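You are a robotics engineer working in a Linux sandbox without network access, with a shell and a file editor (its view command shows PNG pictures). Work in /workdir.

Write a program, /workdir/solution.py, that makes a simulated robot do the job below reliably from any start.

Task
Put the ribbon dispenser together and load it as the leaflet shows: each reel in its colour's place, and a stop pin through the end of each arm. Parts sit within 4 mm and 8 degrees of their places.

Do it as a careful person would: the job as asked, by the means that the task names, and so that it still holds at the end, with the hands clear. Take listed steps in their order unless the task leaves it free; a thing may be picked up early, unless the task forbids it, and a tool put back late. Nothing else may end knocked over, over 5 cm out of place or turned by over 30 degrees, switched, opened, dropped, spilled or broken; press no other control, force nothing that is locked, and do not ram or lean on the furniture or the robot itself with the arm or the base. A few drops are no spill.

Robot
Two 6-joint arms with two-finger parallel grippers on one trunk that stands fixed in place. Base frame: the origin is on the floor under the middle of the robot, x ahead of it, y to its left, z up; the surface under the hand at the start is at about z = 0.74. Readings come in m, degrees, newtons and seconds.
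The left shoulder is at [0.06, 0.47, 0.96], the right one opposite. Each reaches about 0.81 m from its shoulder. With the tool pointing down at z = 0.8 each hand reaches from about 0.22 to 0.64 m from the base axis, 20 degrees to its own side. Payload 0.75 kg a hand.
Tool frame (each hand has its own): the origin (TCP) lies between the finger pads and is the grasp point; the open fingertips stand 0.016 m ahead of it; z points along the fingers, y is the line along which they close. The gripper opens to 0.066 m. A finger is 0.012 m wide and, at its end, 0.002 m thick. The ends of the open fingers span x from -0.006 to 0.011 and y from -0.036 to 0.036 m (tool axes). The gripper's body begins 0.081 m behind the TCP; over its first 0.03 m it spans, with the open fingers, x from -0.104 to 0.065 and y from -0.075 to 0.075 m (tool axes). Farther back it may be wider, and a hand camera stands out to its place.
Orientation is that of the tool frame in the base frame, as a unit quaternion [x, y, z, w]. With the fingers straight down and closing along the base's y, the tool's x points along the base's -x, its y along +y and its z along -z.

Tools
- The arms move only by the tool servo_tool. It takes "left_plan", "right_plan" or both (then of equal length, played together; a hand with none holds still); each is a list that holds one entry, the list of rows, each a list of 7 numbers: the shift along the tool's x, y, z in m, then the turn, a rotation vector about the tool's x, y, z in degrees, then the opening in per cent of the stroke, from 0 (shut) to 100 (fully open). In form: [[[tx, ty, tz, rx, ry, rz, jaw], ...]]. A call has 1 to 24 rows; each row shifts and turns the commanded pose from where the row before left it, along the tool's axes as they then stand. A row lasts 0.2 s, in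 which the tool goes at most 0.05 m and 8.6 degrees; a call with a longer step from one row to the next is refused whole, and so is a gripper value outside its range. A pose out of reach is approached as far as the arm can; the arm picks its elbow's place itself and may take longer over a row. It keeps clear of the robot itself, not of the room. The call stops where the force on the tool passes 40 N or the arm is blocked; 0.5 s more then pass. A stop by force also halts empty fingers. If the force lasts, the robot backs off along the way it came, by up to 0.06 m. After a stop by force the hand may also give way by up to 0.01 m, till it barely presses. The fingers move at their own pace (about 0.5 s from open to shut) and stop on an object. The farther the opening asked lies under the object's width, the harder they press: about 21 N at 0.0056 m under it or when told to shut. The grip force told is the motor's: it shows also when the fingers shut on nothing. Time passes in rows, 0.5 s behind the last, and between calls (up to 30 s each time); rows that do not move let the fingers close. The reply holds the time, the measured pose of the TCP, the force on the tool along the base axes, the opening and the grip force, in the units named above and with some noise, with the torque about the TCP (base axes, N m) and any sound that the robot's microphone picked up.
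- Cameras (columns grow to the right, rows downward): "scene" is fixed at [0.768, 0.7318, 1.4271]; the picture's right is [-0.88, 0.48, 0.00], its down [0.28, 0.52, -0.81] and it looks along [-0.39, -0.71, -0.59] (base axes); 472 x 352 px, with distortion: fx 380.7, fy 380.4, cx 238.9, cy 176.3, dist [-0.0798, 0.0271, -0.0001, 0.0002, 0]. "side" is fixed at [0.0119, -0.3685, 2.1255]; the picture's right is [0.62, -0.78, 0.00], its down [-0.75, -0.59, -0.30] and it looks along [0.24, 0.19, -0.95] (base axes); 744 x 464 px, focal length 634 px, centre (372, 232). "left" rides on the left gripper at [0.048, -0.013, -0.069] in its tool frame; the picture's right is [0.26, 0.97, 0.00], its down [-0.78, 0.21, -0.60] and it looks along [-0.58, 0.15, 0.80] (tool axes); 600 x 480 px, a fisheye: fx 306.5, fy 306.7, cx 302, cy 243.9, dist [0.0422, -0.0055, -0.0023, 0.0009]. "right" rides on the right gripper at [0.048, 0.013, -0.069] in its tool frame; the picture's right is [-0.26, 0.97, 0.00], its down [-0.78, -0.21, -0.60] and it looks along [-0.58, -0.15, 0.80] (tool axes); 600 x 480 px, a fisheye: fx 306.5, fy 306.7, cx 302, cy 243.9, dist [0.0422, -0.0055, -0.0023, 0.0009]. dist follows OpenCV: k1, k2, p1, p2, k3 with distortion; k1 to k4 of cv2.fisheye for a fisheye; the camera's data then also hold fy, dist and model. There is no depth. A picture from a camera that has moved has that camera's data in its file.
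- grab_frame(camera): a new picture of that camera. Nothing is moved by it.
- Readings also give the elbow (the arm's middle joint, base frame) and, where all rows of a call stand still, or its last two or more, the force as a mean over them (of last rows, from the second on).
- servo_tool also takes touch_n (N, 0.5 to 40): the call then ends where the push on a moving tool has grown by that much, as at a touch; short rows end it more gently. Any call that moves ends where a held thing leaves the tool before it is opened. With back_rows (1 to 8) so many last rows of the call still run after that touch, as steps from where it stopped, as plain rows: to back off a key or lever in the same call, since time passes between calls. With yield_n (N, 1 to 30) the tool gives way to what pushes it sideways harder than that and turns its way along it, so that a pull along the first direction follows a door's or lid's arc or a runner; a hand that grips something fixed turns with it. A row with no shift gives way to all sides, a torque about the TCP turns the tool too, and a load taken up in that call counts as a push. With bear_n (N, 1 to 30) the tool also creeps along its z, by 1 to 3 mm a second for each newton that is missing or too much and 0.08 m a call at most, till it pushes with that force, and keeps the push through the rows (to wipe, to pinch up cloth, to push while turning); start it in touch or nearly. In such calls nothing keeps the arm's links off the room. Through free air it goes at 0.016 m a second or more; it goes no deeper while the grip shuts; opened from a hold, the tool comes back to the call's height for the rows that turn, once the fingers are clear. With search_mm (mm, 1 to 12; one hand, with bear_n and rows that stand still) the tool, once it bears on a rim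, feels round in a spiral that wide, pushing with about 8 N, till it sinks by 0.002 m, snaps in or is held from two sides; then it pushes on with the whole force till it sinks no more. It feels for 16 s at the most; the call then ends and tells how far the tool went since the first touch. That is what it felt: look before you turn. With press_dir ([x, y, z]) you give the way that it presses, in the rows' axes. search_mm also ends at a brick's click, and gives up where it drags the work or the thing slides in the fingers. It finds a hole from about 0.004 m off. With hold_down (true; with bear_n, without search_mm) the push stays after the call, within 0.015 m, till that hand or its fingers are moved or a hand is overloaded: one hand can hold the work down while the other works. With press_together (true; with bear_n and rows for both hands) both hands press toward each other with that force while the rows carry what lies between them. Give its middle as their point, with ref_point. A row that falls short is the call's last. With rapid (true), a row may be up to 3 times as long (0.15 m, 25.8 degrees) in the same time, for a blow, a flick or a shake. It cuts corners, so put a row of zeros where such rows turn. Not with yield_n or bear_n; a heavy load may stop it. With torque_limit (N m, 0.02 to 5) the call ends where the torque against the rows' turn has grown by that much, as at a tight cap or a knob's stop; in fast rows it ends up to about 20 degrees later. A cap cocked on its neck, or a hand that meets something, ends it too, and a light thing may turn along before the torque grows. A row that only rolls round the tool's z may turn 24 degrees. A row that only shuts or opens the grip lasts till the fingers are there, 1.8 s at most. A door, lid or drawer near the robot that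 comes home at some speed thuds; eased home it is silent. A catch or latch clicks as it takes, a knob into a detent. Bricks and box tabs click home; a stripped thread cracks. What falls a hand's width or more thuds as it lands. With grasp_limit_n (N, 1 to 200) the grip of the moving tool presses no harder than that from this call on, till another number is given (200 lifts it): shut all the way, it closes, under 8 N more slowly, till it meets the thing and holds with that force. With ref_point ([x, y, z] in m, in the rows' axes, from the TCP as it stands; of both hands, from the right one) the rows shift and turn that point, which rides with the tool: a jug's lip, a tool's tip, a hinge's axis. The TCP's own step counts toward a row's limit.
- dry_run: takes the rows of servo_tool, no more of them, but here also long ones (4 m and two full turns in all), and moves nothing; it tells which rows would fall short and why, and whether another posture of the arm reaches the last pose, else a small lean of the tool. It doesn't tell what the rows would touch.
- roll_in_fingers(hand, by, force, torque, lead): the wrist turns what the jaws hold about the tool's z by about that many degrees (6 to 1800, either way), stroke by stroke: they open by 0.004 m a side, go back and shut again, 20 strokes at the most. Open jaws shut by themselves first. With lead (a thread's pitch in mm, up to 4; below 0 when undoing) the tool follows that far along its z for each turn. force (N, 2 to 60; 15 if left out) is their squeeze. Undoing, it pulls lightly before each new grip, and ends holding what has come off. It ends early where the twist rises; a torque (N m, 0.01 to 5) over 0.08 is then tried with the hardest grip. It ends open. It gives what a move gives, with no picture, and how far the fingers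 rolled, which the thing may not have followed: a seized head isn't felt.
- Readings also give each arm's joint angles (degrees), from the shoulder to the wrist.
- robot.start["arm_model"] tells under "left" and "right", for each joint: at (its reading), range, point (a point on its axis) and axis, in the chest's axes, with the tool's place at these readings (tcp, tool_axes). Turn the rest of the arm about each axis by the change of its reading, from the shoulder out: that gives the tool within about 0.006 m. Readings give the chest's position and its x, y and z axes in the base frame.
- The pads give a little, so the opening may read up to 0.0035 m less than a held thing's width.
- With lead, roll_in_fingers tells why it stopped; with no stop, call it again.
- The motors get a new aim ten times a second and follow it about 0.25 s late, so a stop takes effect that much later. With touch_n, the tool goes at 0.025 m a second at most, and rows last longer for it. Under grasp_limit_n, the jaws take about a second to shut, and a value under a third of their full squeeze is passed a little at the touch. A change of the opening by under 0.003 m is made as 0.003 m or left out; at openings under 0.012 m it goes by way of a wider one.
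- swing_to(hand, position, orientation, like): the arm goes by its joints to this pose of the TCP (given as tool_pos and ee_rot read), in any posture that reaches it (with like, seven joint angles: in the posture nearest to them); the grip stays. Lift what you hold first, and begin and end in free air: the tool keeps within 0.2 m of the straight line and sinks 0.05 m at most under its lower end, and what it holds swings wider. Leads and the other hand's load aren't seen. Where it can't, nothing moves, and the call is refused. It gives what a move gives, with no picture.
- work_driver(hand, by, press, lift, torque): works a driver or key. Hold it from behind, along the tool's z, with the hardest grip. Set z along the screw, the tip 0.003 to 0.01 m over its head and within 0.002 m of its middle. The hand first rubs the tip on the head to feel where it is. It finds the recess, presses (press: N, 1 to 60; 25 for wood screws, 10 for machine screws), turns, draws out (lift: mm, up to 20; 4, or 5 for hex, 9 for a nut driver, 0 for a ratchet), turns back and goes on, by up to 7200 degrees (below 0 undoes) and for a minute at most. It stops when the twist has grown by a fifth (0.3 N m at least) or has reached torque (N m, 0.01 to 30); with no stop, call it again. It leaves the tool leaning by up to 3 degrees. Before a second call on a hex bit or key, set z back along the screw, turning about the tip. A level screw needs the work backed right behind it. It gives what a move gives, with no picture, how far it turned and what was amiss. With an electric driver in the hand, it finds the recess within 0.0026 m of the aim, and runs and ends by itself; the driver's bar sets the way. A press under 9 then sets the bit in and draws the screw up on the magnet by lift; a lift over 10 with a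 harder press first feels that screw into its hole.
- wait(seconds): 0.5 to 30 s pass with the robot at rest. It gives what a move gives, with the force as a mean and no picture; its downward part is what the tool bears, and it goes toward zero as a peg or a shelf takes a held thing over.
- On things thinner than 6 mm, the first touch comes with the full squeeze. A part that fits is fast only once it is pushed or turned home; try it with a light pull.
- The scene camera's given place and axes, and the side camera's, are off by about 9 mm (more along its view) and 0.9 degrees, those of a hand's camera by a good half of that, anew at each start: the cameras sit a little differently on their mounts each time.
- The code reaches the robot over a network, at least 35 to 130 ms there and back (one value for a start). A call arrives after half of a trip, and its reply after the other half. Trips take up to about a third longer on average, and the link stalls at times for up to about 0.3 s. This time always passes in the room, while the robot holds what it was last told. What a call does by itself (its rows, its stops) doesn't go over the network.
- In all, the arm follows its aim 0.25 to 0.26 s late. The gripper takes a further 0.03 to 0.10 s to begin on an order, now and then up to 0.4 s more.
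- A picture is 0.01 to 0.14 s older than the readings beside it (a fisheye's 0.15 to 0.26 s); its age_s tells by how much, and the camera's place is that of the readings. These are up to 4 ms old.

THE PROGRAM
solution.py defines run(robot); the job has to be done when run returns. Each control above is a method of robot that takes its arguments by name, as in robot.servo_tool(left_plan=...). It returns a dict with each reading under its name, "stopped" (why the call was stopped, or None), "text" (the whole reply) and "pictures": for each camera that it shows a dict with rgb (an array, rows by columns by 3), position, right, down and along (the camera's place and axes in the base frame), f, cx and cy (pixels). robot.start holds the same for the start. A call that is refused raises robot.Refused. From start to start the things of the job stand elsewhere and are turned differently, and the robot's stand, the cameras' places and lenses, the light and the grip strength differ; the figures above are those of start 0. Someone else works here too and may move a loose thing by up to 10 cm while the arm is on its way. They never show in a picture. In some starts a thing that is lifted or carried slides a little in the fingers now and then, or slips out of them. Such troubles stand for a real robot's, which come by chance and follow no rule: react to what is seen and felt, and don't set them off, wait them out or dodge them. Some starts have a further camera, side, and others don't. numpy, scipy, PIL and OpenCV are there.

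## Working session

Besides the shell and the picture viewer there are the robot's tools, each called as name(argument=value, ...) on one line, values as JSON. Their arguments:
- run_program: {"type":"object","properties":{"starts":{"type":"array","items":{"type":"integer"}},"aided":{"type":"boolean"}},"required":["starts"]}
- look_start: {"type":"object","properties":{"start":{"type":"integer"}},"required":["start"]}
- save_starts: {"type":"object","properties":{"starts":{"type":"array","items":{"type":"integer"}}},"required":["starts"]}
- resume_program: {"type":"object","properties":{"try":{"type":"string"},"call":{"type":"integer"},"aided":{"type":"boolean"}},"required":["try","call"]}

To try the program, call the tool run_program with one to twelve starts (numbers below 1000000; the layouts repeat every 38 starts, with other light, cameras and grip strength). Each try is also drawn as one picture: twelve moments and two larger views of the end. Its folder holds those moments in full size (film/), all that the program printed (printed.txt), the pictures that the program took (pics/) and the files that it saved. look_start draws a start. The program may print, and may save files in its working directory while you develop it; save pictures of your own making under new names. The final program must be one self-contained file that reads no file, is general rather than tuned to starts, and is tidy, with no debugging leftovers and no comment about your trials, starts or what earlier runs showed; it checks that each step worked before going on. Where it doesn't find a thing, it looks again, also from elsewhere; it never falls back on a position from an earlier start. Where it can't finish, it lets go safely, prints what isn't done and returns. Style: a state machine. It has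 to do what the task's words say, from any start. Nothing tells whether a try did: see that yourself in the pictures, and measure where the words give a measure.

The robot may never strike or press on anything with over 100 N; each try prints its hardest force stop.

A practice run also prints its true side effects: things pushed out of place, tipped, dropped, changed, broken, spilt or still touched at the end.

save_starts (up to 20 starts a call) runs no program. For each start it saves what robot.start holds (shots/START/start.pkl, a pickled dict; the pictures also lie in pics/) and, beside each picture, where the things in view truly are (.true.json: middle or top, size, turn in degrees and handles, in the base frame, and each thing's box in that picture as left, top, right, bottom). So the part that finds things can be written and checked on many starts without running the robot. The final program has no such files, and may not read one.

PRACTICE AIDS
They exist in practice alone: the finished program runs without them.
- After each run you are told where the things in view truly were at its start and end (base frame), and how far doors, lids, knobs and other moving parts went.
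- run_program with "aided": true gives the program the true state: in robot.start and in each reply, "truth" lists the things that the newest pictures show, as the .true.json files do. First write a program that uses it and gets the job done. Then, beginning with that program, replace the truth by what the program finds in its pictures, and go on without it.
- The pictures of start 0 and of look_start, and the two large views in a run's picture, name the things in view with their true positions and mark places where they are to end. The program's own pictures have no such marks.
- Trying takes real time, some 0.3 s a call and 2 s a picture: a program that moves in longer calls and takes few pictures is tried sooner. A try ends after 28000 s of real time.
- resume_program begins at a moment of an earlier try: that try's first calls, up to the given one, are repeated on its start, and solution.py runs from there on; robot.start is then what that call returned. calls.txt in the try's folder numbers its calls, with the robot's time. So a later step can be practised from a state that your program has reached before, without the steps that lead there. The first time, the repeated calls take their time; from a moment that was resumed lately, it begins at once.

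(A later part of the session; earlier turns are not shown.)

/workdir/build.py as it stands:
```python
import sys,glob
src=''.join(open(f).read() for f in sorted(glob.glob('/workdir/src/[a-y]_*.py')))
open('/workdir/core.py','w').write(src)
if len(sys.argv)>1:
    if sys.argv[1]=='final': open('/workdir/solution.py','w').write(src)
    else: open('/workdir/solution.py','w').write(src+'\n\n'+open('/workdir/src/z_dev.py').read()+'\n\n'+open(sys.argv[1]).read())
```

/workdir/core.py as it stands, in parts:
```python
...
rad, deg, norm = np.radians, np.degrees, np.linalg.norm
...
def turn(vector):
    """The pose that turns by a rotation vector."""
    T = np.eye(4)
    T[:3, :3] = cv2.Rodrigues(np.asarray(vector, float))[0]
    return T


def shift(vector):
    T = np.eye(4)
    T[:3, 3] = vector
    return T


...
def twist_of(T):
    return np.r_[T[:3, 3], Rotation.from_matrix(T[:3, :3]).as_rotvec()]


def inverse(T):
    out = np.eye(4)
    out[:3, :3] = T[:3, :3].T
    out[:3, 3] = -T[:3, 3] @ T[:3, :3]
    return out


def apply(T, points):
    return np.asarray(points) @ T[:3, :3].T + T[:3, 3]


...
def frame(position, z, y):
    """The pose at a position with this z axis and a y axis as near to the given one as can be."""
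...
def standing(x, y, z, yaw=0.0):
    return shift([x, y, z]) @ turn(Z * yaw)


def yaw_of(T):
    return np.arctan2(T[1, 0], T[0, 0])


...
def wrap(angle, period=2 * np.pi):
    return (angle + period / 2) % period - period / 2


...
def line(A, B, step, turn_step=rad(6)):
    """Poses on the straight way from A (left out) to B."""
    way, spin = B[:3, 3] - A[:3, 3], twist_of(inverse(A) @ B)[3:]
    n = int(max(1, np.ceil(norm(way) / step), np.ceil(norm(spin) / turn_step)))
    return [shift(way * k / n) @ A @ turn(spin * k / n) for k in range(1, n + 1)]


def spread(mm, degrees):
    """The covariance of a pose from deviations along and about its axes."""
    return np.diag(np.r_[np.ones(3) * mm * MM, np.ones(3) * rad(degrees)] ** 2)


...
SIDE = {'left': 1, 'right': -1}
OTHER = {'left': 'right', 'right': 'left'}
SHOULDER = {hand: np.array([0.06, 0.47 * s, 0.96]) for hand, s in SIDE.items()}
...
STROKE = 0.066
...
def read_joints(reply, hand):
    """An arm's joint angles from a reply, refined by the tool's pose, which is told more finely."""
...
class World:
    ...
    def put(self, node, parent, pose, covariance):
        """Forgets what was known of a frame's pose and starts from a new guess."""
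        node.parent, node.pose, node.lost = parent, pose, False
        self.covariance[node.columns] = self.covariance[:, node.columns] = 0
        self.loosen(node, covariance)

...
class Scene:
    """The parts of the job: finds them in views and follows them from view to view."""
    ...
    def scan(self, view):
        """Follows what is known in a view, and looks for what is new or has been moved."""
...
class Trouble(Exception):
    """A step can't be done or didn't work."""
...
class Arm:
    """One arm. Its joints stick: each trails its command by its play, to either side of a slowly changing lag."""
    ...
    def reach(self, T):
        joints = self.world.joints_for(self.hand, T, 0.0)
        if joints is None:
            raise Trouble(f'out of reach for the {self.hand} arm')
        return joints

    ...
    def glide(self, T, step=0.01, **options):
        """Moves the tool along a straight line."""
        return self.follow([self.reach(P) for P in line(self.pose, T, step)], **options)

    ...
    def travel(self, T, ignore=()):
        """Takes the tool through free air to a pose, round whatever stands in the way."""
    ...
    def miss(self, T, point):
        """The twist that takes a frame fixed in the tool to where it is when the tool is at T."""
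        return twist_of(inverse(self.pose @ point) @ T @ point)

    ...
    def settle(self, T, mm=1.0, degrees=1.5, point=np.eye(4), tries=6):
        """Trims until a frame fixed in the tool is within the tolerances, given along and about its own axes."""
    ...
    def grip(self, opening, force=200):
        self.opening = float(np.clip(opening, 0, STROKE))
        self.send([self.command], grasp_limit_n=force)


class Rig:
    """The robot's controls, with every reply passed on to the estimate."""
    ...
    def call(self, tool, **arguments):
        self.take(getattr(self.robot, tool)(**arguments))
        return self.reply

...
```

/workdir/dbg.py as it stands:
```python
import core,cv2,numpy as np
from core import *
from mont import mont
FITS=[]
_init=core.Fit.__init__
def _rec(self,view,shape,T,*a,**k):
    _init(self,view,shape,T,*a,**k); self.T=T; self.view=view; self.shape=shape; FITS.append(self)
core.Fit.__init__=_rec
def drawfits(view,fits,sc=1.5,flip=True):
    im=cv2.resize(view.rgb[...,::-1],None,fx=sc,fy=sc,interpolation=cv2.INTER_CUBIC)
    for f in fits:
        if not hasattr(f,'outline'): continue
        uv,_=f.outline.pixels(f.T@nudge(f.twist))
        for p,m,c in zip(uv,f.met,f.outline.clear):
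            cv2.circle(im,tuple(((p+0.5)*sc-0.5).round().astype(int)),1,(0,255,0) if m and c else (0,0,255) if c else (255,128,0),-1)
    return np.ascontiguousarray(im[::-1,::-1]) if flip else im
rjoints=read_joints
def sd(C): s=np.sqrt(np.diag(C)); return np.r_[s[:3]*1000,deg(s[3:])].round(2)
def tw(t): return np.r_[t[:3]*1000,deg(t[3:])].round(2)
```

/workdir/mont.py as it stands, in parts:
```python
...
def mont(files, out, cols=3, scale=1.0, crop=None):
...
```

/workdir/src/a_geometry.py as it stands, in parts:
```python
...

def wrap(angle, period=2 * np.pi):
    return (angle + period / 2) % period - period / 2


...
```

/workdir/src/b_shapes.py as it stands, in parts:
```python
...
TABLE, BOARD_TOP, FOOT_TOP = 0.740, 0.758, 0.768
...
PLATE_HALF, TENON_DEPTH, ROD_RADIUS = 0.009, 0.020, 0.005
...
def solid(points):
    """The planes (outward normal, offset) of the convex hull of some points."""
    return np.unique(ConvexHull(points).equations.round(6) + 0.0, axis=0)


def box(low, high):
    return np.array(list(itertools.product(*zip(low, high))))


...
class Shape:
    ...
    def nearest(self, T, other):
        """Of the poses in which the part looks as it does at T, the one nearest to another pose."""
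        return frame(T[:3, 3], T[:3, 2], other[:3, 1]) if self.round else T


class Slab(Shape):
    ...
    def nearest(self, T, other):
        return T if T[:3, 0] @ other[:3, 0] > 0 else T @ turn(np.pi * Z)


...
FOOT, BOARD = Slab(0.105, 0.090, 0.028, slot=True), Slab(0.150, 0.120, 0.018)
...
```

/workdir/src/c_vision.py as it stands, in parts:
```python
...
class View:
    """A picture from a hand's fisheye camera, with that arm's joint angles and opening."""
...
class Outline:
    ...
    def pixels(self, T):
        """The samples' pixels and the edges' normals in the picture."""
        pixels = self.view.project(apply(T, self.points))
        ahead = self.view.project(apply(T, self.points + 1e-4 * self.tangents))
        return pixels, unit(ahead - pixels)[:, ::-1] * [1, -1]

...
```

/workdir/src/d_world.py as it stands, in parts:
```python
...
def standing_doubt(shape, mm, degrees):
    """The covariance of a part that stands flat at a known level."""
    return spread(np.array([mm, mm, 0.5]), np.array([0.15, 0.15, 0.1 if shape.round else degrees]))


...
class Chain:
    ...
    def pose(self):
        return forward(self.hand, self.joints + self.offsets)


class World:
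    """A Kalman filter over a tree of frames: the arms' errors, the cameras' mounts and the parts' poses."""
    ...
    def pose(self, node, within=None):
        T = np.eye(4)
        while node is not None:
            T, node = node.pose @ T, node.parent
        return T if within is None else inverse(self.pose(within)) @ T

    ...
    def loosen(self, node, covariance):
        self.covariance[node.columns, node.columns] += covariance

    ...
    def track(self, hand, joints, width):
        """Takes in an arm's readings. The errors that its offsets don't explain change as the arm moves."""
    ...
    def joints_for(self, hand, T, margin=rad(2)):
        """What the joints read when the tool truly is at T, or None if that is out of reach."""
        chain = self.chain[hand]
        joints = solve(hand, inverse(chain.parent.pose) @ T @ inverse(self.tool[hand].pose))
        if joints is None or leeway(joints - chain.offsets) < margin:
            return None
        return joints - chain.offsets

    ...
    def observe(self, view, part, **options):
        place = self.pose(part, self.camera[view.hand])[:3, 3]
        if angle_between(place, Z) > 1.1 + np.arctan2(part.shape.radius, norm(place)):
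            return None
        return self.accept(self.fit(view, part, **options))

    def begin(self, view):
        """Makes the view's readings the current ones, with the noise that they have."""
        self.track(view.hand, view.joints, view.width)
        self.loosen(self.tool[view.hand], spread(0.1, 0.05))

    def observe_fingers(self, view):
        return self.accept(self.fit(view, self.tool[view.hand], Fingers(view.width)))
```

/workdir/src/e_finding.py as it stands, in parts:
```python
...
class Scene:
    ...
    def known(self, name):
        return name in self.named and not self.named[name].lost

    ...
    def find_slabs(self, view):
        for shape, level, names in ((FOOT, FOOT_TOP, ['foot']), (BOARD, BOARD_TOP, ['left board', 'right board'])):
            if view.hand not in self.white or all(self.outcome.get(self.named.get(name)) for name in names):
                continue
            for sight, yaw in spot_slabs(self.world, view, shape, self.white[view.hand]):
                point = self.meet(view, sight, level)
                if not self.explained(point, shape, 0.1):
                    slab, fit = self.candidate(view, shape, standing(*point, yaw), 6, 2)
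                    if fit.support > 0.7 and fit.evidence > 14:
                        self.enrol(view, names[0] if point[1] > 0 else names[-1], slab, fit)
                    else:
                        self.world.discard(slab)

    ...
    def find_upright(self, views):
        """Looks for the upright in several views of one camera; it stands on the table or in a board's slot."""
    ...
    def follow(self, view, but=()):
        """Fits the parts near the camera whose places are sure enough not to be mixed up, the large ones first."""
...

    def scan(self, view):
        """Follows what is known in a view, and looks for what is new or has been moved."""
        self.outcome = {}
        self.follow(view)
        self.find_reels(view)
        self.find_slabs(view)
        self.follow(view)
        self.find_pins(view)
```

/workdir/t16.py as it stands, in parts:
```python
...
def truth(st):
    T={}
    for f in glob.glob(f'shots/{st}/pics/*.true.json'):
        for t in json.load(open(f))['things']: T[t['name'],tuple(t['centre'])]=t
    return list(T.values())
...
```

```bash
cd /workdir; cat > t17.py <<'E'
from t16 import *
ims=[]
for st in sys.argv[1:]:
    V=pickle.load(open(f'runs/010_start{st}/views.pkl','rb'));W=World();S=Scene(W)
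    for i in (1,2,3,6,7):
        pic,h,r=V[i];FITS.clear()
        for k in SIDE: W.track(k,read_joints(r,k),r[k+'_gripper_width'])
        v=View(pic,h,read_joints(r,h),r[h+'_gripper_width']); W.begin(v); W.observe_fingers(v)
        S.scan(v); F=[f for f in FITS if f.shape in (BOARD,FOOT)]
        print(st,i,[(('board' if f.shape is BOARD else 'foot'),round(f.support,2),round(f.evidence,1)) for f in F])
        if i in (1,6): ims.append(drawfits(v,F,1))
mont(ims,'v/a.png',2,1)
E
python3 t17.py 8 15
```

```text
8 1 [('board', np.float64(0.9), np.float64(12.4))]
8 2 [('foot', np.float64(0.41), np.float64(20.5)), ('board', np.float64(0.81), np.float64(11.8))]
8 3 [('foot', np.float64(1.0), np.float64(14.4)), ('board', np.float64(0.84), np.float64(11.0))]
8 6 [('board', np.float64(0.98), np.float64(11.6))]
8 7 [('foot', np.float64(1.0), np.float64(13.4)), ('foot', np.float64(0.55), np.float64(14.3)), ('board', np.float64(0.76), np.float64(11.8))]
15 1 [('board', np.float64(0.87), np.float64(9.1))]
15 2 [('foot', np.float64(0.94), np.float64(7.2)), ('board', np.float64(0.76), np.float64(9.2))]
15 3 [('board', np.float64(0.77), np.float64(9.6))]
15 6 [('board', np.float64(0.94), np.float64(13.6)), ('board', np.float64(0.94), np.float64(13.6))]
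15 7 [('board', np.float64(0.98), np.float64(9.8))]
```

View /workdir/v/a.png

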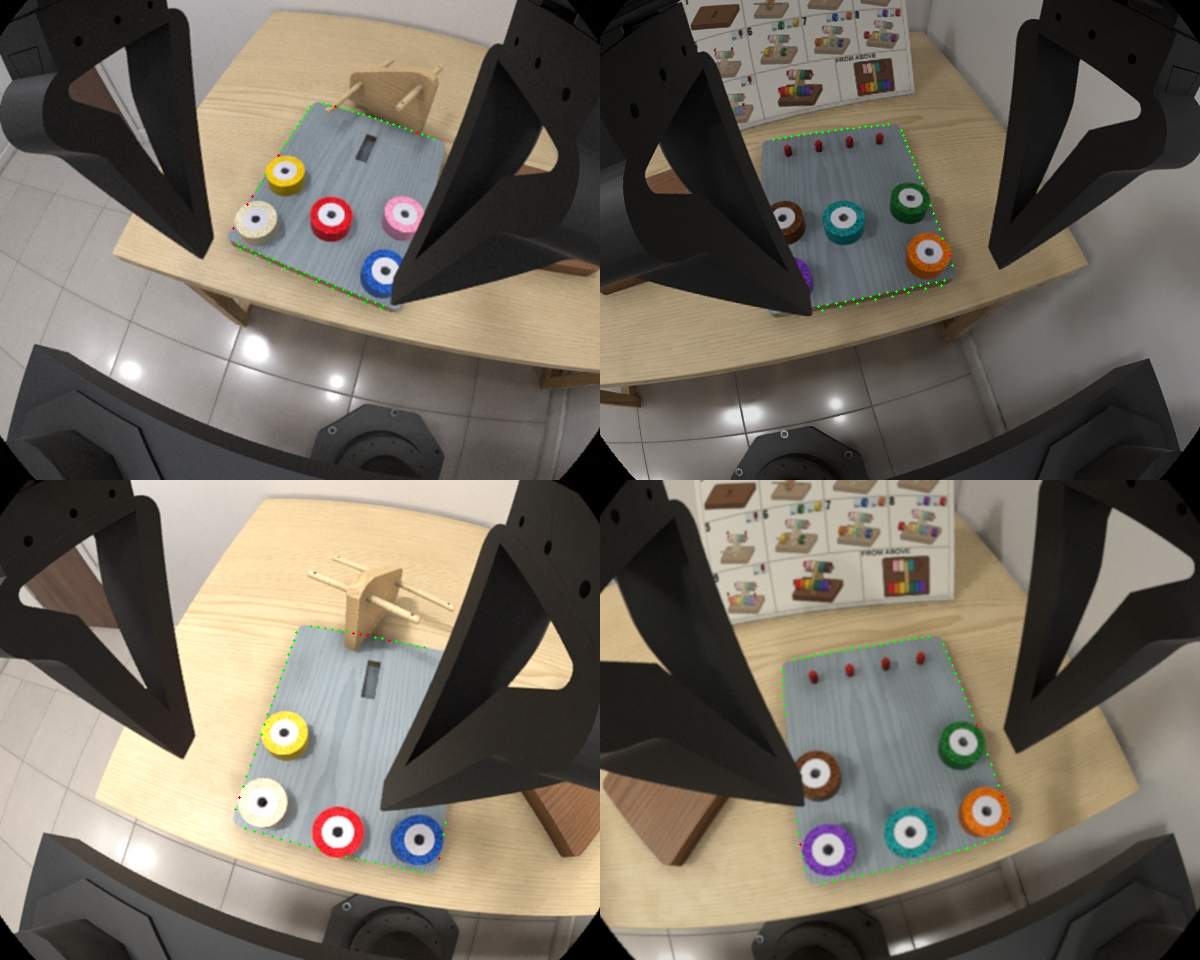

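```bash
cd /workdir; sed -i 's/fit.support > 0.7 and fit.evidence > 14/fit.support > 0.7 and fit.evidence > 8/' src/e_finding.py; python3 build.py; cat > t18.py <<'E'
from t16 import *
for st in range(38):
    tr=truth(st); f=[t for t in tr if 'foot' in t['name']][0]; u=[t for t in tr if 'upright' in t['name']][0]
    R=np.array([t['centre'] for t in tr if 'reel' in t['name']]); P=np.array([t['centre'] for t in tr if 'pin' in t['name']])
    c=np.array(f['centre']); d=[norm((c-SHOULDER[h])[:2]) for h in SIDE]; uc=np.array(u['centre'])
    L=R[R[:,1]>0];Rr=R[R[:,1]<0]
    print(st,'foot %.2f %.2f %4d d %.2f %.2f'%(c[0],c[1],f['yaw'],*d),'| up %.2f %.2f %4d d %.2f'%(uc[0],uc[1],u['yaw'],norm((uc-SHOULDER['left'])[:2])),'| xmin %.2f %.2f yin %.2f %.2f'%(L[:,0].min(),Rr[:,0].min(),L[:,1].min(),Rr[:,1].max()),'pin %.2f'%(norm((P-SHOULDER['right'])[:,:2],axis=1).max() if len(P) else 0))
E
python3 t18.py
```

```text
0 foot 0.45 0.02   83 d 0.59 0.62 | up 0.49 0.34  -87 d 0.45 | xmin 0.28 0.30 yin 0.24 -0.19 pin 0.53
1 foot 0.46 0.01 -108 d 0.61 0.63 | up 0.51 0.35  -95 d 0.47 | xmin 0.31 0.30 yin 0.27 -0.19 pin 0.54
2 foot 0.45 -0.04   10 d 0.64 0.59 | up 0.62 0.31  -24 d 0.58 | xmin 0.30 0.31 yin 0.26 -0.20 pin 0.54
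3 foot 0.45 0.01 -118 d 0.61 0.62 | up 0.50 0.34  -90 d 0.46 | xmin 0.31 0.31 yin 0.26 -0.20 pin 0.54
4 foot 0.49 -0.06  -10 d 0.68 0.59 | up 0.54 0.26  -87 d 0.52 | xmin 0.34 0.36 yin 0.17 -0.29 pin 0.56
5 foot 0.46 0.02 -118 d 0.60 0.63 | up 0.61 0.33 -159 d 0.57 | xmin 0.29 0.31 yin 0.28 -0.20 pin 0.54
6 foot 0.56 -0.00 -171 d 0.68 0.68 | up 0.51 0.28  -90 d 0.49 | xmin 0.31 0.32 yin 0.19 -0.30 pin 0.51
7 foot 0.46 0.04 -167 d 0.58 0.65 | up 0.49 0.36  -91 d 0.45 | xmin 0.30 0.30 yin 0.28 -0.16 pin 0.55
8 foot 0.57 -0.02  -85 d 0.70 0.68 | up 0.69 0.27  156 d 0.66 | xmin 0.40 0.41 yin 0.23 -0.23 pin 0.62
9 foot 0.44 0.04  161 d 0.58 0.63 | up 0.49 0.31  -87 d 0.46 | xmin 0.29 0.31 yin 0.21 -0.25 pin 0.51
10 foot 0.50 -0.04  -97 d 0.67 0.62 | up 0.67 0.25 -152 d 0.65 | xmin 0.37 0.35 yin 0.20 -0.25 pin 0.56
11 foot 0.47 0.05   -8 d 0.59 0.66 | up 0.50 0.35  -89 d 0.45 | xmin 0.26 0.31 yin 0.26 -0.20 pin 0.54
12 foot 0.51 -0.10  -59 d 0.72 0.58 | up 0.54 0.25  -89 d 0.53 | xmin 0.32 0.35 yin 0.16 -0.29 pin 0.54
13 foot 0.47 0.07  -69 d 0.58 0.68 | up 0.50 0.37  -91 d 0.45 | xmin 0.30 0.30 yin 0.29 -0.21 pin 0.53
14 foot 0.48 0.06 -162 d 0.59 0.68 | up 0.51 0.32  -91 d 0.47 | xmin 0.31 0.30 yin 0.24 -0.26 pin 0.51
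15 foot 0.45 -0.04  134 d 0.64 0.58 | up 0.61 0.30   70 d 0.57 | xmin 0.30 0.29 yin 0.20 -0.24 pin 0.51
16 foot 0.48 0.07 -180 d 0.58 0.69 | up 0.59 0.27  -11 d 0.56 | xmin 0.30 0.31 yin 0.26 -0.19 pin 0.55
17 foot 0.46 0.01 -166 d 0.61 0.63 | up 0.59 0.26  172 d 0.57 | xmin 0.30 0.30 yin 0.25 -0.19 pin 0.53
18 foot 0.44 0.00  179 d 0.60 0.61 | up 0.50 0.35  -86 d 0.46 | xmin 0.29 0.30 yin 0.25 -0.19 pin 0.54
19 foot 0.45 -0.01 -171 d 0.61 0.60 | up 0.63 0.28  106 d 0.60 | xmin 0.30 0.30 yin 0.20 -0.23 pin 0.52
20 foot 0.63 0.10   -3 d 0.68 0.80 | up 0.59 0.37  -83 d 0.54 | xmin 0.38 0.41 yin 0.26 -0.20 pin 0.63
21 foot 0.46 -0.10  -83 d 0.70 0.54 | up 0.48 0.25  -89 d 0.48 | xmin 0.29 0.30 yin 0.16 -0.28 pin 0.50
22 foot 0.46 0.01  -84 d 0.61 0.62 | up 0.62 0.31   52 d 0.59 | xmin 0.32 0.30 yin 0.28 -0.18 pin 0.55
23 foot 0.45 0.05   79 d 0.57 0.65 | up 0.50 0.35  -89 d 0.46 | xmin 0.30 0.29 yin 0.26 -0.19 pin 0.53
24 foot 0.44 -0.01  -51 d 0.61 0.60 | up 0.50 0.31  -87 d 0.47 | xmin 0.30 0.30 yin 0.22 -0.24 pin 0.51
25 foot 0.44 0.04  169 d 0.57 0.64 | up 0.50 0.35  -92 d 0.46 | xmin 0.29 0.29 yin 0.26 -0.20 pin 0.53
26 foot 0.45 -0.06   87 d 0.66 0.57 | up 0.51 0.25  -83 d 0.50 | xmin 0.30 0.29 yin 0.14 -0.26 pin 0.51
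27 foot 0.45 -0.07   -4 d 0.67 0.56 | up 0.49 0.26  -92 d 0.48 | xmin 0.29 0.32 yin 0.17 -0.28 pin 0.50
28 foot 0.45 -0.00  -22 d 0.61 0.61 | up 0.49 0.34  -90 d 0.45 | xmin 0.27 0.31 yin 0.25 -0.19 pin 0.55
29 foot 0.49 0.01   19 d 0.63 0.65 | up 0.64 0.33   -9 d 0.59 | xmin 0.35 0.34 yin 0.25 -0.18 pin 0.58
30 foot 0.54 0.01  105 d 0.66 0.68 | up 0.60 0.28  -89 d 0.57 | xmin 0.40 0.39 yin 0.20 -0.24 pin 0.60
31 foot 0.46 0.05   17 d 0.57 0.66 | up 0.49 0.36  -96 d 0.45 | xmin 0.29 0.31 yin 0.28 -0.20 pin 0.54
32 foot 0.46 -0.04 -111 d 0.65 0.59 | up 0.50 0.31  -94 d 0.47 | xmin 0.30 0.29 yin 0.23 -0.26 pin 0.51
33 foot 0.45 0.04  134 d 0.58 0.64 | up 0.49 0.34  -94 d 0.45 | xmin 0.28 0.31 yin 0.26 -0.20 pin 0.54
34 foot 0.53 -0.01 -174 d 0.67 0.65 | up 0.49 0.24  -90 d 0.49 | xmin 0.30 0.30 yin 0.15 -0.30 pin 0.50
35 foot 0.45 -0.06 -105 d 0.66 0.57 | up 0.51 0.33  -85 d 0.47 | xmin 0.31 0.30 yin 0.23 -0.26 pin 0.51
36 foot 0.49 0.07   47 d 0.59 0.69 | up 0.55 0.38  -87 d 0.50 | xmin 0.35 0.32 yin 0.28 -0.18 pin 0.58
37 foot 0.49 -0.00   68 d 0.64 0.64 | up 0.55 0.35  -91 d 0.50 | xmin 0.33 0.36 yin 0.27 -0.20 pin 0.58
```

```bash
cd /workdir; ls runs | tr '\n' ' '; echo; ls runs/010_start8; head -12 runs/010_start8/calls.txt | cut -c1-200; python3 - <<'E'
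import pickle
V=pickle.load(open('runs/010_start8/views.pkl','rb')); print({k:v for k,v in V[0][2].items()}); print({k:v for k,v in V[0][0].items() if k!='rgb'})
E
```

```text
003_start2 004_start0 005_start16 006_start1 007_start0 008_start0 009_start0 010_start15 010_start20 010_start8 011_start15 012_start15 
calls.txt
film
film.png
pics
printed.txt
solution.py
views.pkl
1 0.8 s swing_to
2 4.5 s servo_tool
3 5.3 s swing_to
4 8.1 s servo_tool
5 9.2 s wait
6 9.3 s grab_frame
7 13.5 s servo_tool
8 14.6 s wait
9 14.7 s grab_frame
10 17.6 s servo_tool
11 18.7 s wait
12 18.8 s grab_frame
{'stopped': None, 'time': 9.2, 'left_tool_pos': [0.3801, 0.0797, 1.0162], 'left_ee_rot': [0.084, 0.992, 0.011, -0.091], 'left_contact_force': [-7.4, 8.5, -4.1], 'left_mean force': [-8.05, 8.12, -3.89], 'left_ft_torque': [-0.02, -0.08, 0.08], 'left_gripper_width': 0.066, 'left_gripper_force': 0.1, 'left_joint angles': [48.2, 40.6, 0.0, 37.2, 6.6, 110.6, 40.3], 'left_elbow': [0.2198, 0.2909, 1.149], 'right_tool_pos': [0.2495, -0.4221, 1.0511], 'right_ee_rot': [-0.171, 0.985, -0.001, 0.003], 'right_contact_force': [1.4, 1.2, 1.2], 'right_mean force': [2.3, 1.3, 1.13], 'right_ft_torque': [0.04, -0.04, -0.07], 'right_gripper_width': 0.066, 'right_gripper_force': 0.1, 'right_joint angles': [14.4, -31.4, 0.0, 120.7, -0.2, 90.5, -5.4], 'right_elbow': [-0.042, -0.496, 1.247], 'chest position': [0.0, 0.0, 0.9601], 'chest axes': [[1.0, 0.0, 0.0], [0.0, 1.0, 0.0], [0.0, 0.0, 1.0]]}
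{'position': array([0.3443, 0.0726, 1.0938]), 'right': array([-0.0844,  0.995 ,  0.0533]), 'down': array([0.8938, 0.052 , 0.4455]), 'along': array([ 0.4406,  0.0852, -0.8937]), 'f': 306.5, 'cx': 302.0, 'cy': 243.9, 'fy': 306.7, 'dist': array([ 0.0422, -0.0055, -0.0023,  0.0009]), 'model': 'fisheye', 'age_s': 0.242}
```

```bash
cd /workdir; cat > src/g_job.py <<'E'


# ---------------------------------------------------------------- the job

DOWN = frame(0 * Z, -Z, Y)
# Where the left hand looks from (x, y, z, tilt, yaw); the right hand's poses mirror these.
LOOKOUTS = [(0.30, 0.30, 1.03, -10, 0), (0.45, 0.32, 1.02, -15, 15), (0.50, 0.22, 1.02, -5, -50),
            (0.38, 0.08, 1.02, -10, -10)]
PARK = (0.25, 0.42, 1.05, 0, -20)


def lookout(hand, x, y, z, tilt, yaw):
    return standing(x, SIDE[hand] * y, z, SIDE[hand] * rad(yaw)) @ turn(-Y * rad(tilt)) @ DOWN


def leaning(position, lean, toward, roll=0.0):
    """A tool pose that points down, leaning toward a heading; without roll, its camera is underneath."""
    return standing(*position, toward) @ turn(-Y * lean) @ DOWN @ turn(Z * roll)


def backed(T, distance):
    return T @ shift(-distance * Z)


def raised(T, distance):
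    return shift(distance * Z) @ T


class Job:
    """The state machine. Each state is a method that gives the name of the next."""

    def __init__(self, robot):
        self.world = World()
        self.rig, self.scene = Rig(robot, self.world), Scene(self.world)
        self.arms, self.state, self.site = self.rig.arms, 'survey', None

    # ------------------------------------------------------------ looking

    def part(self, name):
        if not self.scene.known(name):
            raise Trouble(f'the {name} has not been found')
        return self.scene.named[name]

    def where(self, name):
        return self.world.pose(self.part(name))

    def look(self, hand, *names):
        """Takes a picture and follows what it shows. Gives whether the named parts were all seen."""
        view = self.rig.view(hand)
        self.scene.outcome = {}
        parts = [self.part(name) for name in names]
        self.scene.follow(view, but=parts)
        return all([self.scene.refit(view, part) for part in parts])

    def park(self, hand):
        self.arms[hand].travel(lookout(hand, *PARK))

    def ease(self, hand, *poses):
        """How far the arm stays from its limits in some poses, up to a comfortable margin; below 0 if out of reach."""
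        joints = [self.world.joints_for(hand, T) for T in poses]
        return -1.0 if any(q is None for q in joints) else min(rad(20), *map(leeway, joints))

    def survey(self):
        self.park('right')
        for hand in SIDE:
            views = []
            for place, opening in zip(LOOKOUTS, (0.066, 0.066, 0.066, 0.03)):
                self.arms[hand].opening = opening
                self.arms[hand].travel(lookout(hand, *place))
                views.append(self.rig.view(hand))
                self.world.observe_fingers(views[-1])
                self.scene.scan(views[-1])
            if hand == 'left':
                self.scene.find_upright(views)
            self.park(hand)
        back = apply(self.where('right board'), [0.19, 0, 0])
        self.world.fences = [solid(box([back[0], -0.6, TABLE], [0.95, 0.05, 1.07]))]
        self.site = self.choose_site()
        return 'place_foot'

    # ------------------------------------------------------------ the foot

    def choose_site(self):
        """A place for the foot, between the boards and near the robot, where both hands reach its arms."""
        left, right = (self.where(hand + ' board') for hand in SIDE)
        x = (apply(left, [-0.15, -0.12, 0])[0] + apply(right, [-0.15, 0.12, 0])[0]) / 2 + 0.07
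        low, high = (apply(T, [x - T[0, 3], s * 0.12, 0])[1] + s * 0.143 for T, s in ((right, 1), (left, -1)))
        return standing(x, np.clip(0.25 * (0.35 - x), low, high), FOOT_TOP, -np.pi / 2)

    def place_foot(self):
        """Slides and turns the foot on the table, with the fingertips in its slot, till the slot points at the robot."""
        foot, start = self.part('foot'), self.where('foot')
        goal = FOOT.nearest(self.site, start)
        twist = wrap(yaw_of(goal) - yaw_of(start))
        if norm((goal - start)[:2, 3]) < 0.015 and abs(twist) < rad(6):
            return 'take_upright'
        options = []
        for hand in SIDE:
            for lean, roll in itertools.product(rad([-10, 0, 10]), (0, np.pi)):
                hold = leaning([0, 0, -0.011], lean, 0, roll) @ shift([-0.0035, 0, -0.016])
                options.append((1 - abs(lean), hand, 0.040, hold, goal))
            away = yaw_of(frame(0 * Z, Z, np.cross(Z, start[:3, 3] - SHOULDER[hand])))
            for lean, roll in itertools.product(rad([15, 22, 30, 38]), rad([0, 90, -90])):
                hold = leaning([0, 0, -0.008], lean, away - yaw_of(start), roll) @ shift([-0.004, 0, -0.016])
                if norm((goal - start)[:2, 3]) > 0.015:
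                    options.append((-lean / 2, hand, 0.0, hold, standing(*goal[:3, 3], yaw_of(start))))
        rated = [(merit + ease if ease > 0 else -9, k) for k, (merit, hand, _, hold, end) in enumerate(options)
                 for ease in [self.ease(hand, raised(start @ hold, 0.04), start @ hold, end @ hold, raised(end @ hold, 0.04))]]
        if max(rated)[0] == -9:
            raise Trouble('the foot is out of reach')
        _, hand, opening, hold, end = options[max(rated)[1]]
        arm = self.arms[hand]
        self.park(OTHER[hand])
        arm.opening = 0.04
        arm.travel(raised(start @ hold, 0.04))
        if not self.look(hand, 'foot'):
            raise Trouble('the foot is not where it was')
        arm.opening, start = opening, self.where('foot')
        arm.glide(raised(start @ hold, 0.018))
        arm.settle(raised(start @ hold, 0.018), mm=[1.5, 1.5, 3], degrees=3)
        arm.glide(start @ hold, step=0.004, free=False)
        if arm.miss(start @ hold, np.eye(4))[2] > 0.006:
            raise Trouble('the fingers missed the slot')
        middle = standing(*end[:3, 3], yaw_of(start))
        way = line(start, middle, 0.012) + line(middle, end, 0.012, rad(5))
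        arm.follow([arm.reach(T @ hold) for T in way], free=False)
        reached = arm.pose @ inverse(hold)
        self.world.put(foot, None, standing(*reached[:2, 3], FOOT_TOP, yaw_of(reached)),
                       standing_doubt(FOOT, 5, 3 if opening else 8))
        arm.glide(raised(arm.pose, 0.04), free=False)
        arm.opening = STROKE
        arm.travel(raised(arm.pose, 0.05))
        if not self.look(hand, 'foot'):
            raise Trouble('the foot is not where it was put')
        return 'place_foot'

    # ------------------------------------------------------------ the upright

    def seat(self):
        """Where the upright belongs: in the foot's slot, with its front toward the robot."""
        return FOOT.nearest(self.where('foot'), self.site)

    def take_upright(self):
        arm, upright = self.arms['left'], self.part('upright')
        start, seat, options = self.where('upright'), self.seat(), []
        for lean, across, roll in itertools.product(rad(np.arange(-20, 36, 5)), rad(np.arange(-25, 26, 5)), (0, np.pi)):
            hold = leaning([0, 0.004, 0.070], lean, np.pi / 2, roll) @ shift(-0.004 * X)
            pivot = [0.009 * np.sign(across), 0, -TENON_DEPTH]
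            tipped = start @ shift(pivot) @ turn(Y * across) @ shift(np.negative(pivot))
            ease = self.ease('left', tipped @ hold, backed(tipped @ hold, 0.07), raised(tipped @ hold, 0.03),
                             seat @ hold, raised(seat @ hold, 0.04))
            if ease > 0:
                options.append((ease - 0.1 * abs(lean - rad(15)) - 3 * abs(across) - 0.02 * roll, len(options), hold,
                                inverse(start) @ tipped))
        if not options:
            raise Trouble('the upright is out of reach')
        _, _, hold, tip = max(options)
        self.park('right')
        arm.opening = STROKE
        arm.travel(backed(start @ tip @ hold, 0.07))
        if not self.look('left', 'upright'):
            raise Trouble('the upright is not where it was')
        arm.glide(self.where('upright') @ tip @ hold)
        self.look('left', 'upright')
        arm.settle(self.where('upright') @ tip @ hold, mm=[3, 1, 3], degrees=2)
        arm.grip(0)
        self.world.put(upright, arm.tool, inverse(hold), spread(np.array([1, 3, 3]), np.array([2, 1, 1])))
        arm.glide(raised(arm.pose, 0.03), free=False)
        if not self.look('left', 'upright'):
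            raise Trouble('the upright is not in the hand')
        return 'seat_upright'

    def seat_upright(self):
        return None
E
python3 - <<'E'
p='/workdir/src/e_finding.py'; s=open(p).read()
s=s.replace('''    def scan(self, view):''','''    def refit(self, view, part):
        """Fits a part that may have shifted a little. Gives whether it was seen."""
        world = self.world
        for mm, degrees in ((0, 0), (2, 2), (6, 6)):
            world.loosen(part, spread(mm / 2 + 0.1, degrees + 0.1) if part.parent else standing_doubt(part.shape, mm, degrees) * (mm > 0))
            self.outcome[part] = world.observe(view, part)
            if self.outcome[part] is not False:
                break
        return bool(self.outcome[part])

    def scan(self, view):''')
open(p,'w').write(s)
E
cat > src/z_dev.py <<'E'
import pickle,os,time,sys,glob,traceback
np.set_printoptions(suppress=True,linewidth=200,precision=2)
def sd(C): s=np.sqrt(np.abs(np.diag(C))); return np.r_[s[:3]*1000,deg(s[3:])].round(2)
def tw(t): return np.r_[t[:3]*1000,deg(t[3:])].round(2)
def tp(T): return tw(twist_of(T))
LOG=open('log.txt','w')
def log(*a): print(*a,file=LOG,flush=True)
class Counted:
    def __init__(s,r): s.r=r; s.n=0; s.start=r.start; s.Refused=r.Refused
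    def __getattr__(s,k):
        f=getattr(s.r,k)
        def g(**a):
            out=f(**a); s.n+=1
            if k not in('wait','grab_frame'):
                h='left' if 'left_plan' in a or a.get('hand')=='left' else 'right'
                opt={x:y for x,y in a.items() if not x.endswith('plan') and k!='swing_to'}
                log(f"   [{s.n}] {out['time']} {k[:5]} {h[0]} n={len(a.get(h+'_plan',[[]])[0])} {opt or ''} p={out[h+'_tool_pos']} F={out[h+'_contact_force']} w={out[h+'_gripper_width']}",
                    '|'.join(l for l in out['text'].split('\n') if l.split(':')[0] not in out)[:400])
            return out
        return g
FITS=[]; VIEW=[None,0]
_fit=World.fit
def _fit2(self,view,part,*a,**k):
    f=_fit(self,view,part,*a,**k); f.view=view; f.name=part.name; FITS.append(f); return f
World.fit=_fit2
def flush():
    v=VIEW[0]
    if v is not None:
        im=cv2.resize(v.rgb[...,::-1],None,fx=2,fy=2,interpolation=cv2.INTER_CUBIC); txt=[]
        for f in FITS:
            if f.view is not v or not hasattr(f,'outline'): continue
            txt.append(f'{f.name}:{f.support:.2f}/{f.evidence:.0f}/{f.surprise:.0f}')
            for p,m,c in zip(f.outline.pixels(f.pose)[0],f.met,f.outline.clear):
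                cv2.circle(im,tuple(((p+0.5)*2-0.5).round().astype(int)),1,(0,255,0) if m and c else (0,0,255) if c else (255,128,0),-1)
        cv2.imwrite(f'o{VIEW[1]:04d}.jpg',im[::-1,::-1],[cv2.IMWRITE_JPEG_QUALITY,85]); log(f'  view {VIEW[1]} {v.hand[0]}',*[t for t in txt if not t.startswith('None')])
    FITS.clear(); VIEW[0]=None
_view=Rig.view
def _view2(self,hand,*a,**k):
    flush(); v=_view(self,hand,*a,**k); VIEW[:]=[v,self.robot.n]; return v
Rig.view=_view2
_call=Rig.call
def _call2(self,*a,**k): flush(); return _call(self,*a,**k)
Rig.call=_call2
class Pk(pickle.Pickler):
    def persistent_id(s,o):
        if isinstance(o,Counted): return 'robot'
        if isinstance(o,Shape):
            for k,v in globals().items():
                if v is o: return k
        if isinstance(o,type) and globals().get(o.__name__) is o: return o.__name__
def save(job):
    job.rig.call('wait',seconds=0.5); r=job.rig.reply
    job.rig.reply={k:v for k,v in r.items() if k!='pictures'}
    n=job.rig.robot.n
    with open(f"ck_{r['time']}_{r['left_tool_pos'][0]}_{r['right_tool_pos'][0]}_{n}.pkl",'wb') as f: Pk(f).dump(job)
    log(f"STATE {job.state} {getattr(job,'step','')} at call {n}, t={r['time']}, cpu={time.process_time():.0f}")
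def load(robot):
    robot=Counted(robot); r=robot.start
    if r['time']<0.3: return Job(robot)
    f=sorted(glob.glob(f"/workdir/runs/*/ck_{r['time']}_{r['left_tool_pos'][0]}_{r['right_tool_pos'][0]}_*.pkl"))[0]
    u=pickle.Unpickler(open(f,'rb')); u.persistent_load=lambda k: robot if k=='robot' else globals()[k]
    robot.n=int(f[:-4].split('_')[-1]); return u.load()
def report(job):
    W=job.world
    log('PARTS',*[f"{p.name} {tp(W.pose(p))[:3].round(0)};" for p in W.parts]); log('offsets',[deg(W.chain[h].offsets) for h in SIDE])
def drive(job,until=()):
    try:
        while job.state and job.state not in until:
            save(job); job.state=getattr(job,job.state)()
        save(job)
    except Exception:
        flush(); log(traceback.format_exc()); print(traceback.format_exc()[-700:])
    flush(); report(job)
E
cat > exp.py <<'E'
def run(robot):
    job=load(robot); drive(job,['seat_upright'])
E
python3 build.py exp.py && python3 -c "import core"
```

```text
(no output)
```

run_program(starts=[18])

```text
start 18: the program ran to its end; ended at 86 s after 44 calls; force stops 0; side effects: rr base is still touched; picture: runs/013_start18/film.png
truly, at the start (base frame, m): dispenser foot middle [0.444, 0.004, 0.754], turned 179.0 degrees; dispenser upright middle [0.499, 0.347, 0.81], turned -86.0 degrees; ribbon reel middle [0.383, 0.425, 0.77], turned -86.0 degrees; ribbon reel middle [0.299, -0.362, 0.77], turned -92.0 degrees; ribbon reel middle [0.292, 0.33, 0.77], turned 30.0 degrees; ribbon reel middle [0.383, -0.365, 0.77], turned -92.0 degrees; ribbon reel middle [0.312, 0.247, 0.77], turned -86.0 degrees; ribbon reel middle [0.306, -0.19, 0.77], turned -92.0 degrees; ribbon reel middle [0.299, 0.418, 0.77], turned -86.0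 degrees; ribbon reel middle [0.396, 0.253, 0.77], turned -86.0 degrees; ribbon reel middle [0.46, -0.298, 0.77], turned 72.0 degrees; ribbon reel middle [0.39, -0.194, 0.77], turned -92.0 degrees; stop pin middle [0.528, -0.21, 0.761], turned -92.0 degrees; stop pin middle [0.526, -0.26, 0.761], turned -92.0 degrees; stop pin middle [0.525, -0.31, 0.761], turned -92.0 degrees; stop pin middle [0.523, -0.36, 0.761], turned -92.0 degrees
truly, at the end (base frame, m): dispenser foot middle [0.444, 0.004, 0.754], turned 179.0 degrees; dispenser upright middle [0.499, 0.347, 0.81], turned -86.0 degrees; ribbon reel middle [0.383, 0.425, 0.77], turned -86.0 degrees; ribbon reel middle [0.299, -0.362, 0.77], turned -92.0 degrees; ribbon reel middle [0.292, 0.33, 0.77], turned 30.0 degrees; ribbon reel middle [0.383, -0.365, 0.77], turned -92.0 degrees; ribbon reel middle [0.312, 0.247, 0.77], turned -86.0 degrees; ribbon reel middle [0.306, -0.19, 0.77], turned -92.0 degrees; ribbon reel middle [0.299, 0.418, 0.77], turned -86.0 degrees; ribbon reel middle [0.396, 0.253, 0.77], turned -86.0 degrees; ribbon reel middle [0.46, -0.298, 0.77], turned 72.0 degrees; ribbon reel middle [0.39, -0.194, 0.77], turned -92.0 degrees; stop pin middle [0.528, -0.21, 0.761], turned -92.0 degrees; stop pin middle [0.526, -0.26, 0.761], turned -92.0 degrees; stop pin middle [0.525, -0.31, 0.761], turned -92.0 degrees; stop pin middle [0.523, -0.36, 0.761], turned -92.0 degrees
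Traceback (most recent call last):
  File "solution.py", line 1539, in drive
    save(job); job.state=getattr(job,job.state)()
                         ~~~~~~~~~~~~~~~~~~~~~~^^
  File "solution.py", line 1420, in place_foot
    arm.follow([arm.reach(T @ hold) for T in way], free=False)
                ~~~~~~~~~^^^^^^^^^^
  File "solution.py", line 1170, in reach
    raise Trouble(f'out of reach for the {self.hand} arm')
<run_path>.Trouble: out of reach for the left arm
```

```bash
cd /workdir; cat runs/013_start18/log.txt | cut -c1-330; ls runs/013_start18
```

```text
STATE survey  at call 1, t=1.1, cpu=1
   [2] 2.0 swing r n=0  p=[0.3663, -0.2002, 1.0341] F=[1.2, -0.2, 2.3] w=0.066 
   [3] 5.8 servo r n=16  p=[0.2494, -0.4202, 1.0503] F=[2.9, 1.3, 2.4] w=0.066 
   [4] 6.6 swing l n=0  p=[0.3379, 0.101, 1.02] F=[0.4, 0.0, 1.6] w=0.066 
   [5] 9.9 servo l n=13  p=[0.3009, 0.3004, 1.0296] F=[5.0, -3.4, 1.5] w=0.066 
  view 7 l left tool:1.00/24/9
   [8] 15.8 servo l n=11  p=[0.4562, 0.3237, 1.0196] F=[-7.9, 1.6, -2.9] w=0.066 
  view 10 l left tool:1.00/24/0 left board:0.85/11/0 pink:1.00/24/0 blue:0.90/11/2 yellow:1.00/29/1 red:1.00/30/1 cream:0.90/31/0
   [11] 22.0 servo l n=14  p=[0.5058, 0.2223, 1.0213] F=[-8.1, 4.3, -3.2] w=0.066 
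  view 13 l left tool:0.94/24/0 left board:0.88/8/1 foot:1.00/15/1 pink:0.92/17/0
   [14] 26.8 servo l n=11  p=[0.3867, 0.0795, 1.0201] F=[-7.0, 7.4, -3.3] w=0.03 
  view 16 l left tool:0.83/24/1 foot:1.00/27/4 left board:0.82/10/1 blue:0.94/31/1 pink:0.94/31/0 red:1.00/30/0 cream:0.94/32/0 yellow:0.95/32/0 upright:0.95/31/3
   [17] 38.5 servo l n=24  p=[0.2582, 0.425, 1.052] F=[2.9, -1.8, 2.3] w=0.03 
   [18] 39.3 servo l n=1  p=[0.2567, 0.4258, 1.0509] F=[3.4, -1.7, 2.2] w=0.03 
   [19] 42.4 servo r n=12  p=[0.2998, -0.2995, 1.0303] F=[-3.5, -3.0, -2.6] w=0.066 
  view 21 r right tool:1.00/24/3 purple:0.99/28/1 foot:0.98/5/1
   [22] 48.4 servo r n=10  p=[0.4587, -0.3162, 1.0167] F=[-6.6, -2.3, -2.2] w=0.066 
  view 24 r right tool:1.00/24/0 right board:0.90/10/7 foot:1.00/18/6 teal:1.00/24/0 green:0.99/31/1 brown:1.00/27/1 orange:0.93/31/0
   [25] 54.0 servo r n=14  p=[0.503, -0.2162, 1.0218] F=[-8.1, -5.3, -3.8] w=0.066 
  view 27 r right tool:0.90/24/0 right board:0.98/9/1 foot:1.00/9/2 teal:0.99/23/0 brown:1.00/24/0
   [28] 59.5 servo r n=11  p=[0.3838, -0.0741, 1.0214] F=[-4.9, -6.4, -2.8] w=0.03 
  view 30 r right tool:0.96/24/1 foot:1.00/11/0 right board:0.94/9/1 purple:1.00/29/0 brown:1.00/27/1 teal:1.00/31/0 orange:0.97/32/0 green:1.00/32/0 blue:1.00/31/0 pink:1.00/32/1
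   [31] 66.9 servo r n=24  p=[0.2563, -0.4189, 1.0507] F=[2.8, 1.1, 1.9] w=0.03 
   [32] 67.7 servo r n=1  p=[0.2561, -0.419, 1.0505] F=[3.1, 2.1, 2.1] w=0.03 
STATE place_foot  at call 33, t=68.8, cpu=15
   [34] 69.9 servo r n=2  p=[0.2556, -0.4189, 1.0501] F=[2.4, -0.3, 1.9] w=0.03 
   [35] 75.4 servo l n=24  p=[0.4584, 0.0783, 0.9002] F=[-5.8, 6.5, 1.1] w=0.0399 
   [36] 77.6 servo l n=8  p=[0.4351, -0.0052, 0.8161] F=[-2.1, 4.5, 0.8] w=0.0399 
  view 38 l right board:1.00/2/2 brown:0.99/7/3 foot:1.00/22/3
   [39] 80.2 servo l n=3  p=[0.4371, -0.0024, 0.794] F=[1.0, -1.6, 0.8] w=0.0399 
   [40] 81.3 servo l n=2  p=[0.4349, -0.0036, 0.7875] F=[1.5, -2.9, 0.6] w=0.0399 
   [41] 82.4 servo l n=2  p=[0.4335, -0.0025, 0.789] F=[0.4, -1.0, -2.2] w=0.0399 
   [42] 83.4 servo l n=2  p=[0.4365, -0.0061, 0.7967] F=[-1.3, 1.8, -1.2] w=0.0399 
   [43] 84.4 servo l n=2  p=[0.4364, -0.0058, 0.7952] F=[4.4, -7.3, -0.3] w=0.0399 
   [44] 86.1 servo l n=5  p=[0.4359, -0.0062, 0.7782] F=[1.4, -2.3, 6.7] w=0.0399 
Traceback (most recent call last):
  File "solution.py", line 1539, in drive
    save(job); job.state=getattr(job,job.state)()
                         ~~~~~~~~~~~~~~~~~~~~~~^^
  File "solution.py", line 1420, in place_foot
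    arm.follow([arm.reach(T @ hold) for T in way], free=False)
                ~~~~~~~~~^^^^^^^^^^
  File "solution.py", line 1170, in reach
    raise Trouble(f'out of reach for the {self.hand} arm')
<run_path>.Trouble: out of reach for the left arm

PARTS blue [306. 245. 770.]; red [285. 329. 770.]; cream [293. 417. 770.]; pink [390. 251. 770.]; yellow [377. 423. 770.]; left board [417. 339. 758.]; foot [438.   2. 768.]; brown [ 384. -196.  770.]; purple [ 300. -193.  771.]; upright [493. 346. 764.]; orange [ 293. -365.  770.]; green [ 377. -368.  770.]; teal [ 454. -301.  
offsets [array([ 0.55,  0.21,  0.35, -2.17,  1.15, -0.51]), array([-0.17,  0.25, -0.3 ,  0.45,  1.66, -0.61])]
calls.txt
ck_1.1_0.3382_0.3667_1.pkl
ck_68.8_0.2558_0.2561_33.pkl
film
film.png
log.txt
o0007.jpg
o0010.jpg
o0013.jpg
o0016.jpg
o0021.jpg
o0024.jpg
o0027.jpg
o0030.jpg
o0038.jpg
pics
printed.txt
solution.py
```

```bash
cd /workdir; grep PARTS runs/013_start18/log.txt | cut -c300-; python3 - <<'E'
p='/workdir/src/g_job.py'; s=open(p).read()
old=s[s.index("        options = []\n        for hand in SIDE:\n            for lean, roll"):s.index("        arm = self.arms[hand]\n        self.park(OTHER[hand])")]
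new='''        options = []
        for hand in SIDE:
            for lean, roll in itertools.product(rad([-10, 0, 10]), (0, np.pi)):
                hold = leaning([0, 0, -0.011], lean, 0, roll) @ shift([-0.0035, 0, -0.016])
                options.append((1 - abs(lean), hand, 0.040, hold, goal))
            away = bearing(start[:3, 3] - SHOULDER[hand]) - yaw_of(start)
            for lean, roll in itertools.product(rad([15, 22, 30, 38]), rad([0, 90, -90]) if far else ()):
                hold = leaning([0, 0, -0.008], lean, away, roll) @ shift([-0.004, 0, -0.016])
                options.append((-lean / 2, hand, 0.0, hold, standing(*goal[:3, 3], yaw_of(start))))

        def merit(bonus, hand, _, hold, end):
            return bonus + self.ease(hand, *(raised(T @ hold, 0.03) for T in [start] + slide(start, end)))

        _, hand, opening, hold, end = choose(options, merit, 'the foot is out of reach')
'''
s=s.replace(old,new)
s=s.replace('''        twist = wrap(yaw_of(goal) - yaw_of(start))
        if norm((goal - start)[:2, 3]) < 0.015 and abs(twist) < rad(6):''','''        far = norm((goal - start)[:2, 3]) > 0.015
        if not far and abs(wrap(yaw_of(goal) - yaw_of(start))) < rad(6):''')
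s=s.replace('''        middle = standing(*end[:3, 3], yaw_of(start))
        way = line(start, middle, 0.012) + line(middle, end, 0.012, rad(5))
        arm.follow([arm.reach(T @ hold) for T in way], free=False)''','''        arm.follow([arm.reach(T @ hold) for T in slide(start, end)], free=False)''')
s=s.replace('''class Job:''','''def slide(start, end):
    """The poses of a flat thing that is first shifted and then turned."""
    middle = standing(*end[:3, 3], yaw_of(start))
    return line(start, middle, 0.012) + line(middle, end, 0.012, rad(5))


def choose(options, merit, complaint):
    """The option of the highest merit; options that can't be done have a merit of minus infinity."""
    merits = [merit(*option) for option in options]
    if max(merits, default=-np.inf) == -np.inf:
        raise Trouble(complaint)
    return options[int(np.argmax(merits))]


class Job:''')
s=s.replace('''up to a comfortable margin; below 0 if out of reach."""
        joints = [self.world.joints_for(hand, T) for T in poses]
        return -1.0 if any(q is None for q in joints) else min(rad(20), *map(leeway, joints))''','''up to a comfortable margin."""
        joints = [self.world.joints_for(hand, T, rad(5)) for T in poses]
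        if any(q is None for q in joints) or np.abs(np.diff(joints, axis=0)).max(initial=0) > rad(200):
            return -np.inf
        return min(rad(25), *map(leeway, joints))''')
old=s[s.index("        start, seat, options = self.where('upright')"):s.index("        self.park('right')\n        arm.opening = STROKE")]
new='''        start, seat, options = self.where('upright'), self.seat(), []
        for lean, across, roll in itertools.product(rad(np.arange(-20, 36, 5)), rad(np.arange(-25, 26, 5)), (0, np.pi)):
            pivot = shift([PLATE_HALF * np.sign(across), 0, -TENON_DEPTH])
            options.append((-0.1 * abs(lean - rad(15)) - 3 * abs(across) - 0.02 * roll,
                            pivot @ turn(Y * across) @ inverse(pivot),
                            leaning([0, 0.004, 0.070], lean, np.pi / 2, roll) @ shift(-0.004 * X)))

        def merit(bonus, tip, hold):
            grasp = start @ tip @ hold
            return bonus + min(self.ease('left', backed(grasp, 0.07), grasp, raised(grasp, 0.03)),
                               self.ease('left', raised(seat @ hold, 0.04), seat @ hold))

        _, tip, hold = choose(options, merit, 'the upright is out of reach')
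'''
s=s.replace(old,new)
open(p,'w').write(s)
p='/workdir/src/a_geometry.py'; s=open(p).read()
s=s.replace('''def wrap(angle''','''def bearing(way):
    return np.arctan2(way[1], way[0])


def wrap(angle''')
open(p,'w').write(s)
E
cat >> src/z_dev.py <<'E'
_trim=Arm.trim
def _trim2(self,T,point,*a,**k):
    m=self.miss(T,point); r=_trim(self,T,point,*a,**k); log('    trim',tw(m),'->',tw(self.miss(T,point))); return r
Arm.trim=_trim2
E
python3 build.py exp.py && python3 -c "import core"
```

```text
68.  770.]; teal [ 454. -301.  771.]; right board [ 414. -283.  758.]; first pin [ 520. -313.  758.]; second pin [ 524. -211.  758.]; third pin [ 519. -363.  758.]; fourth pin [ 522. -262.  758.];
```

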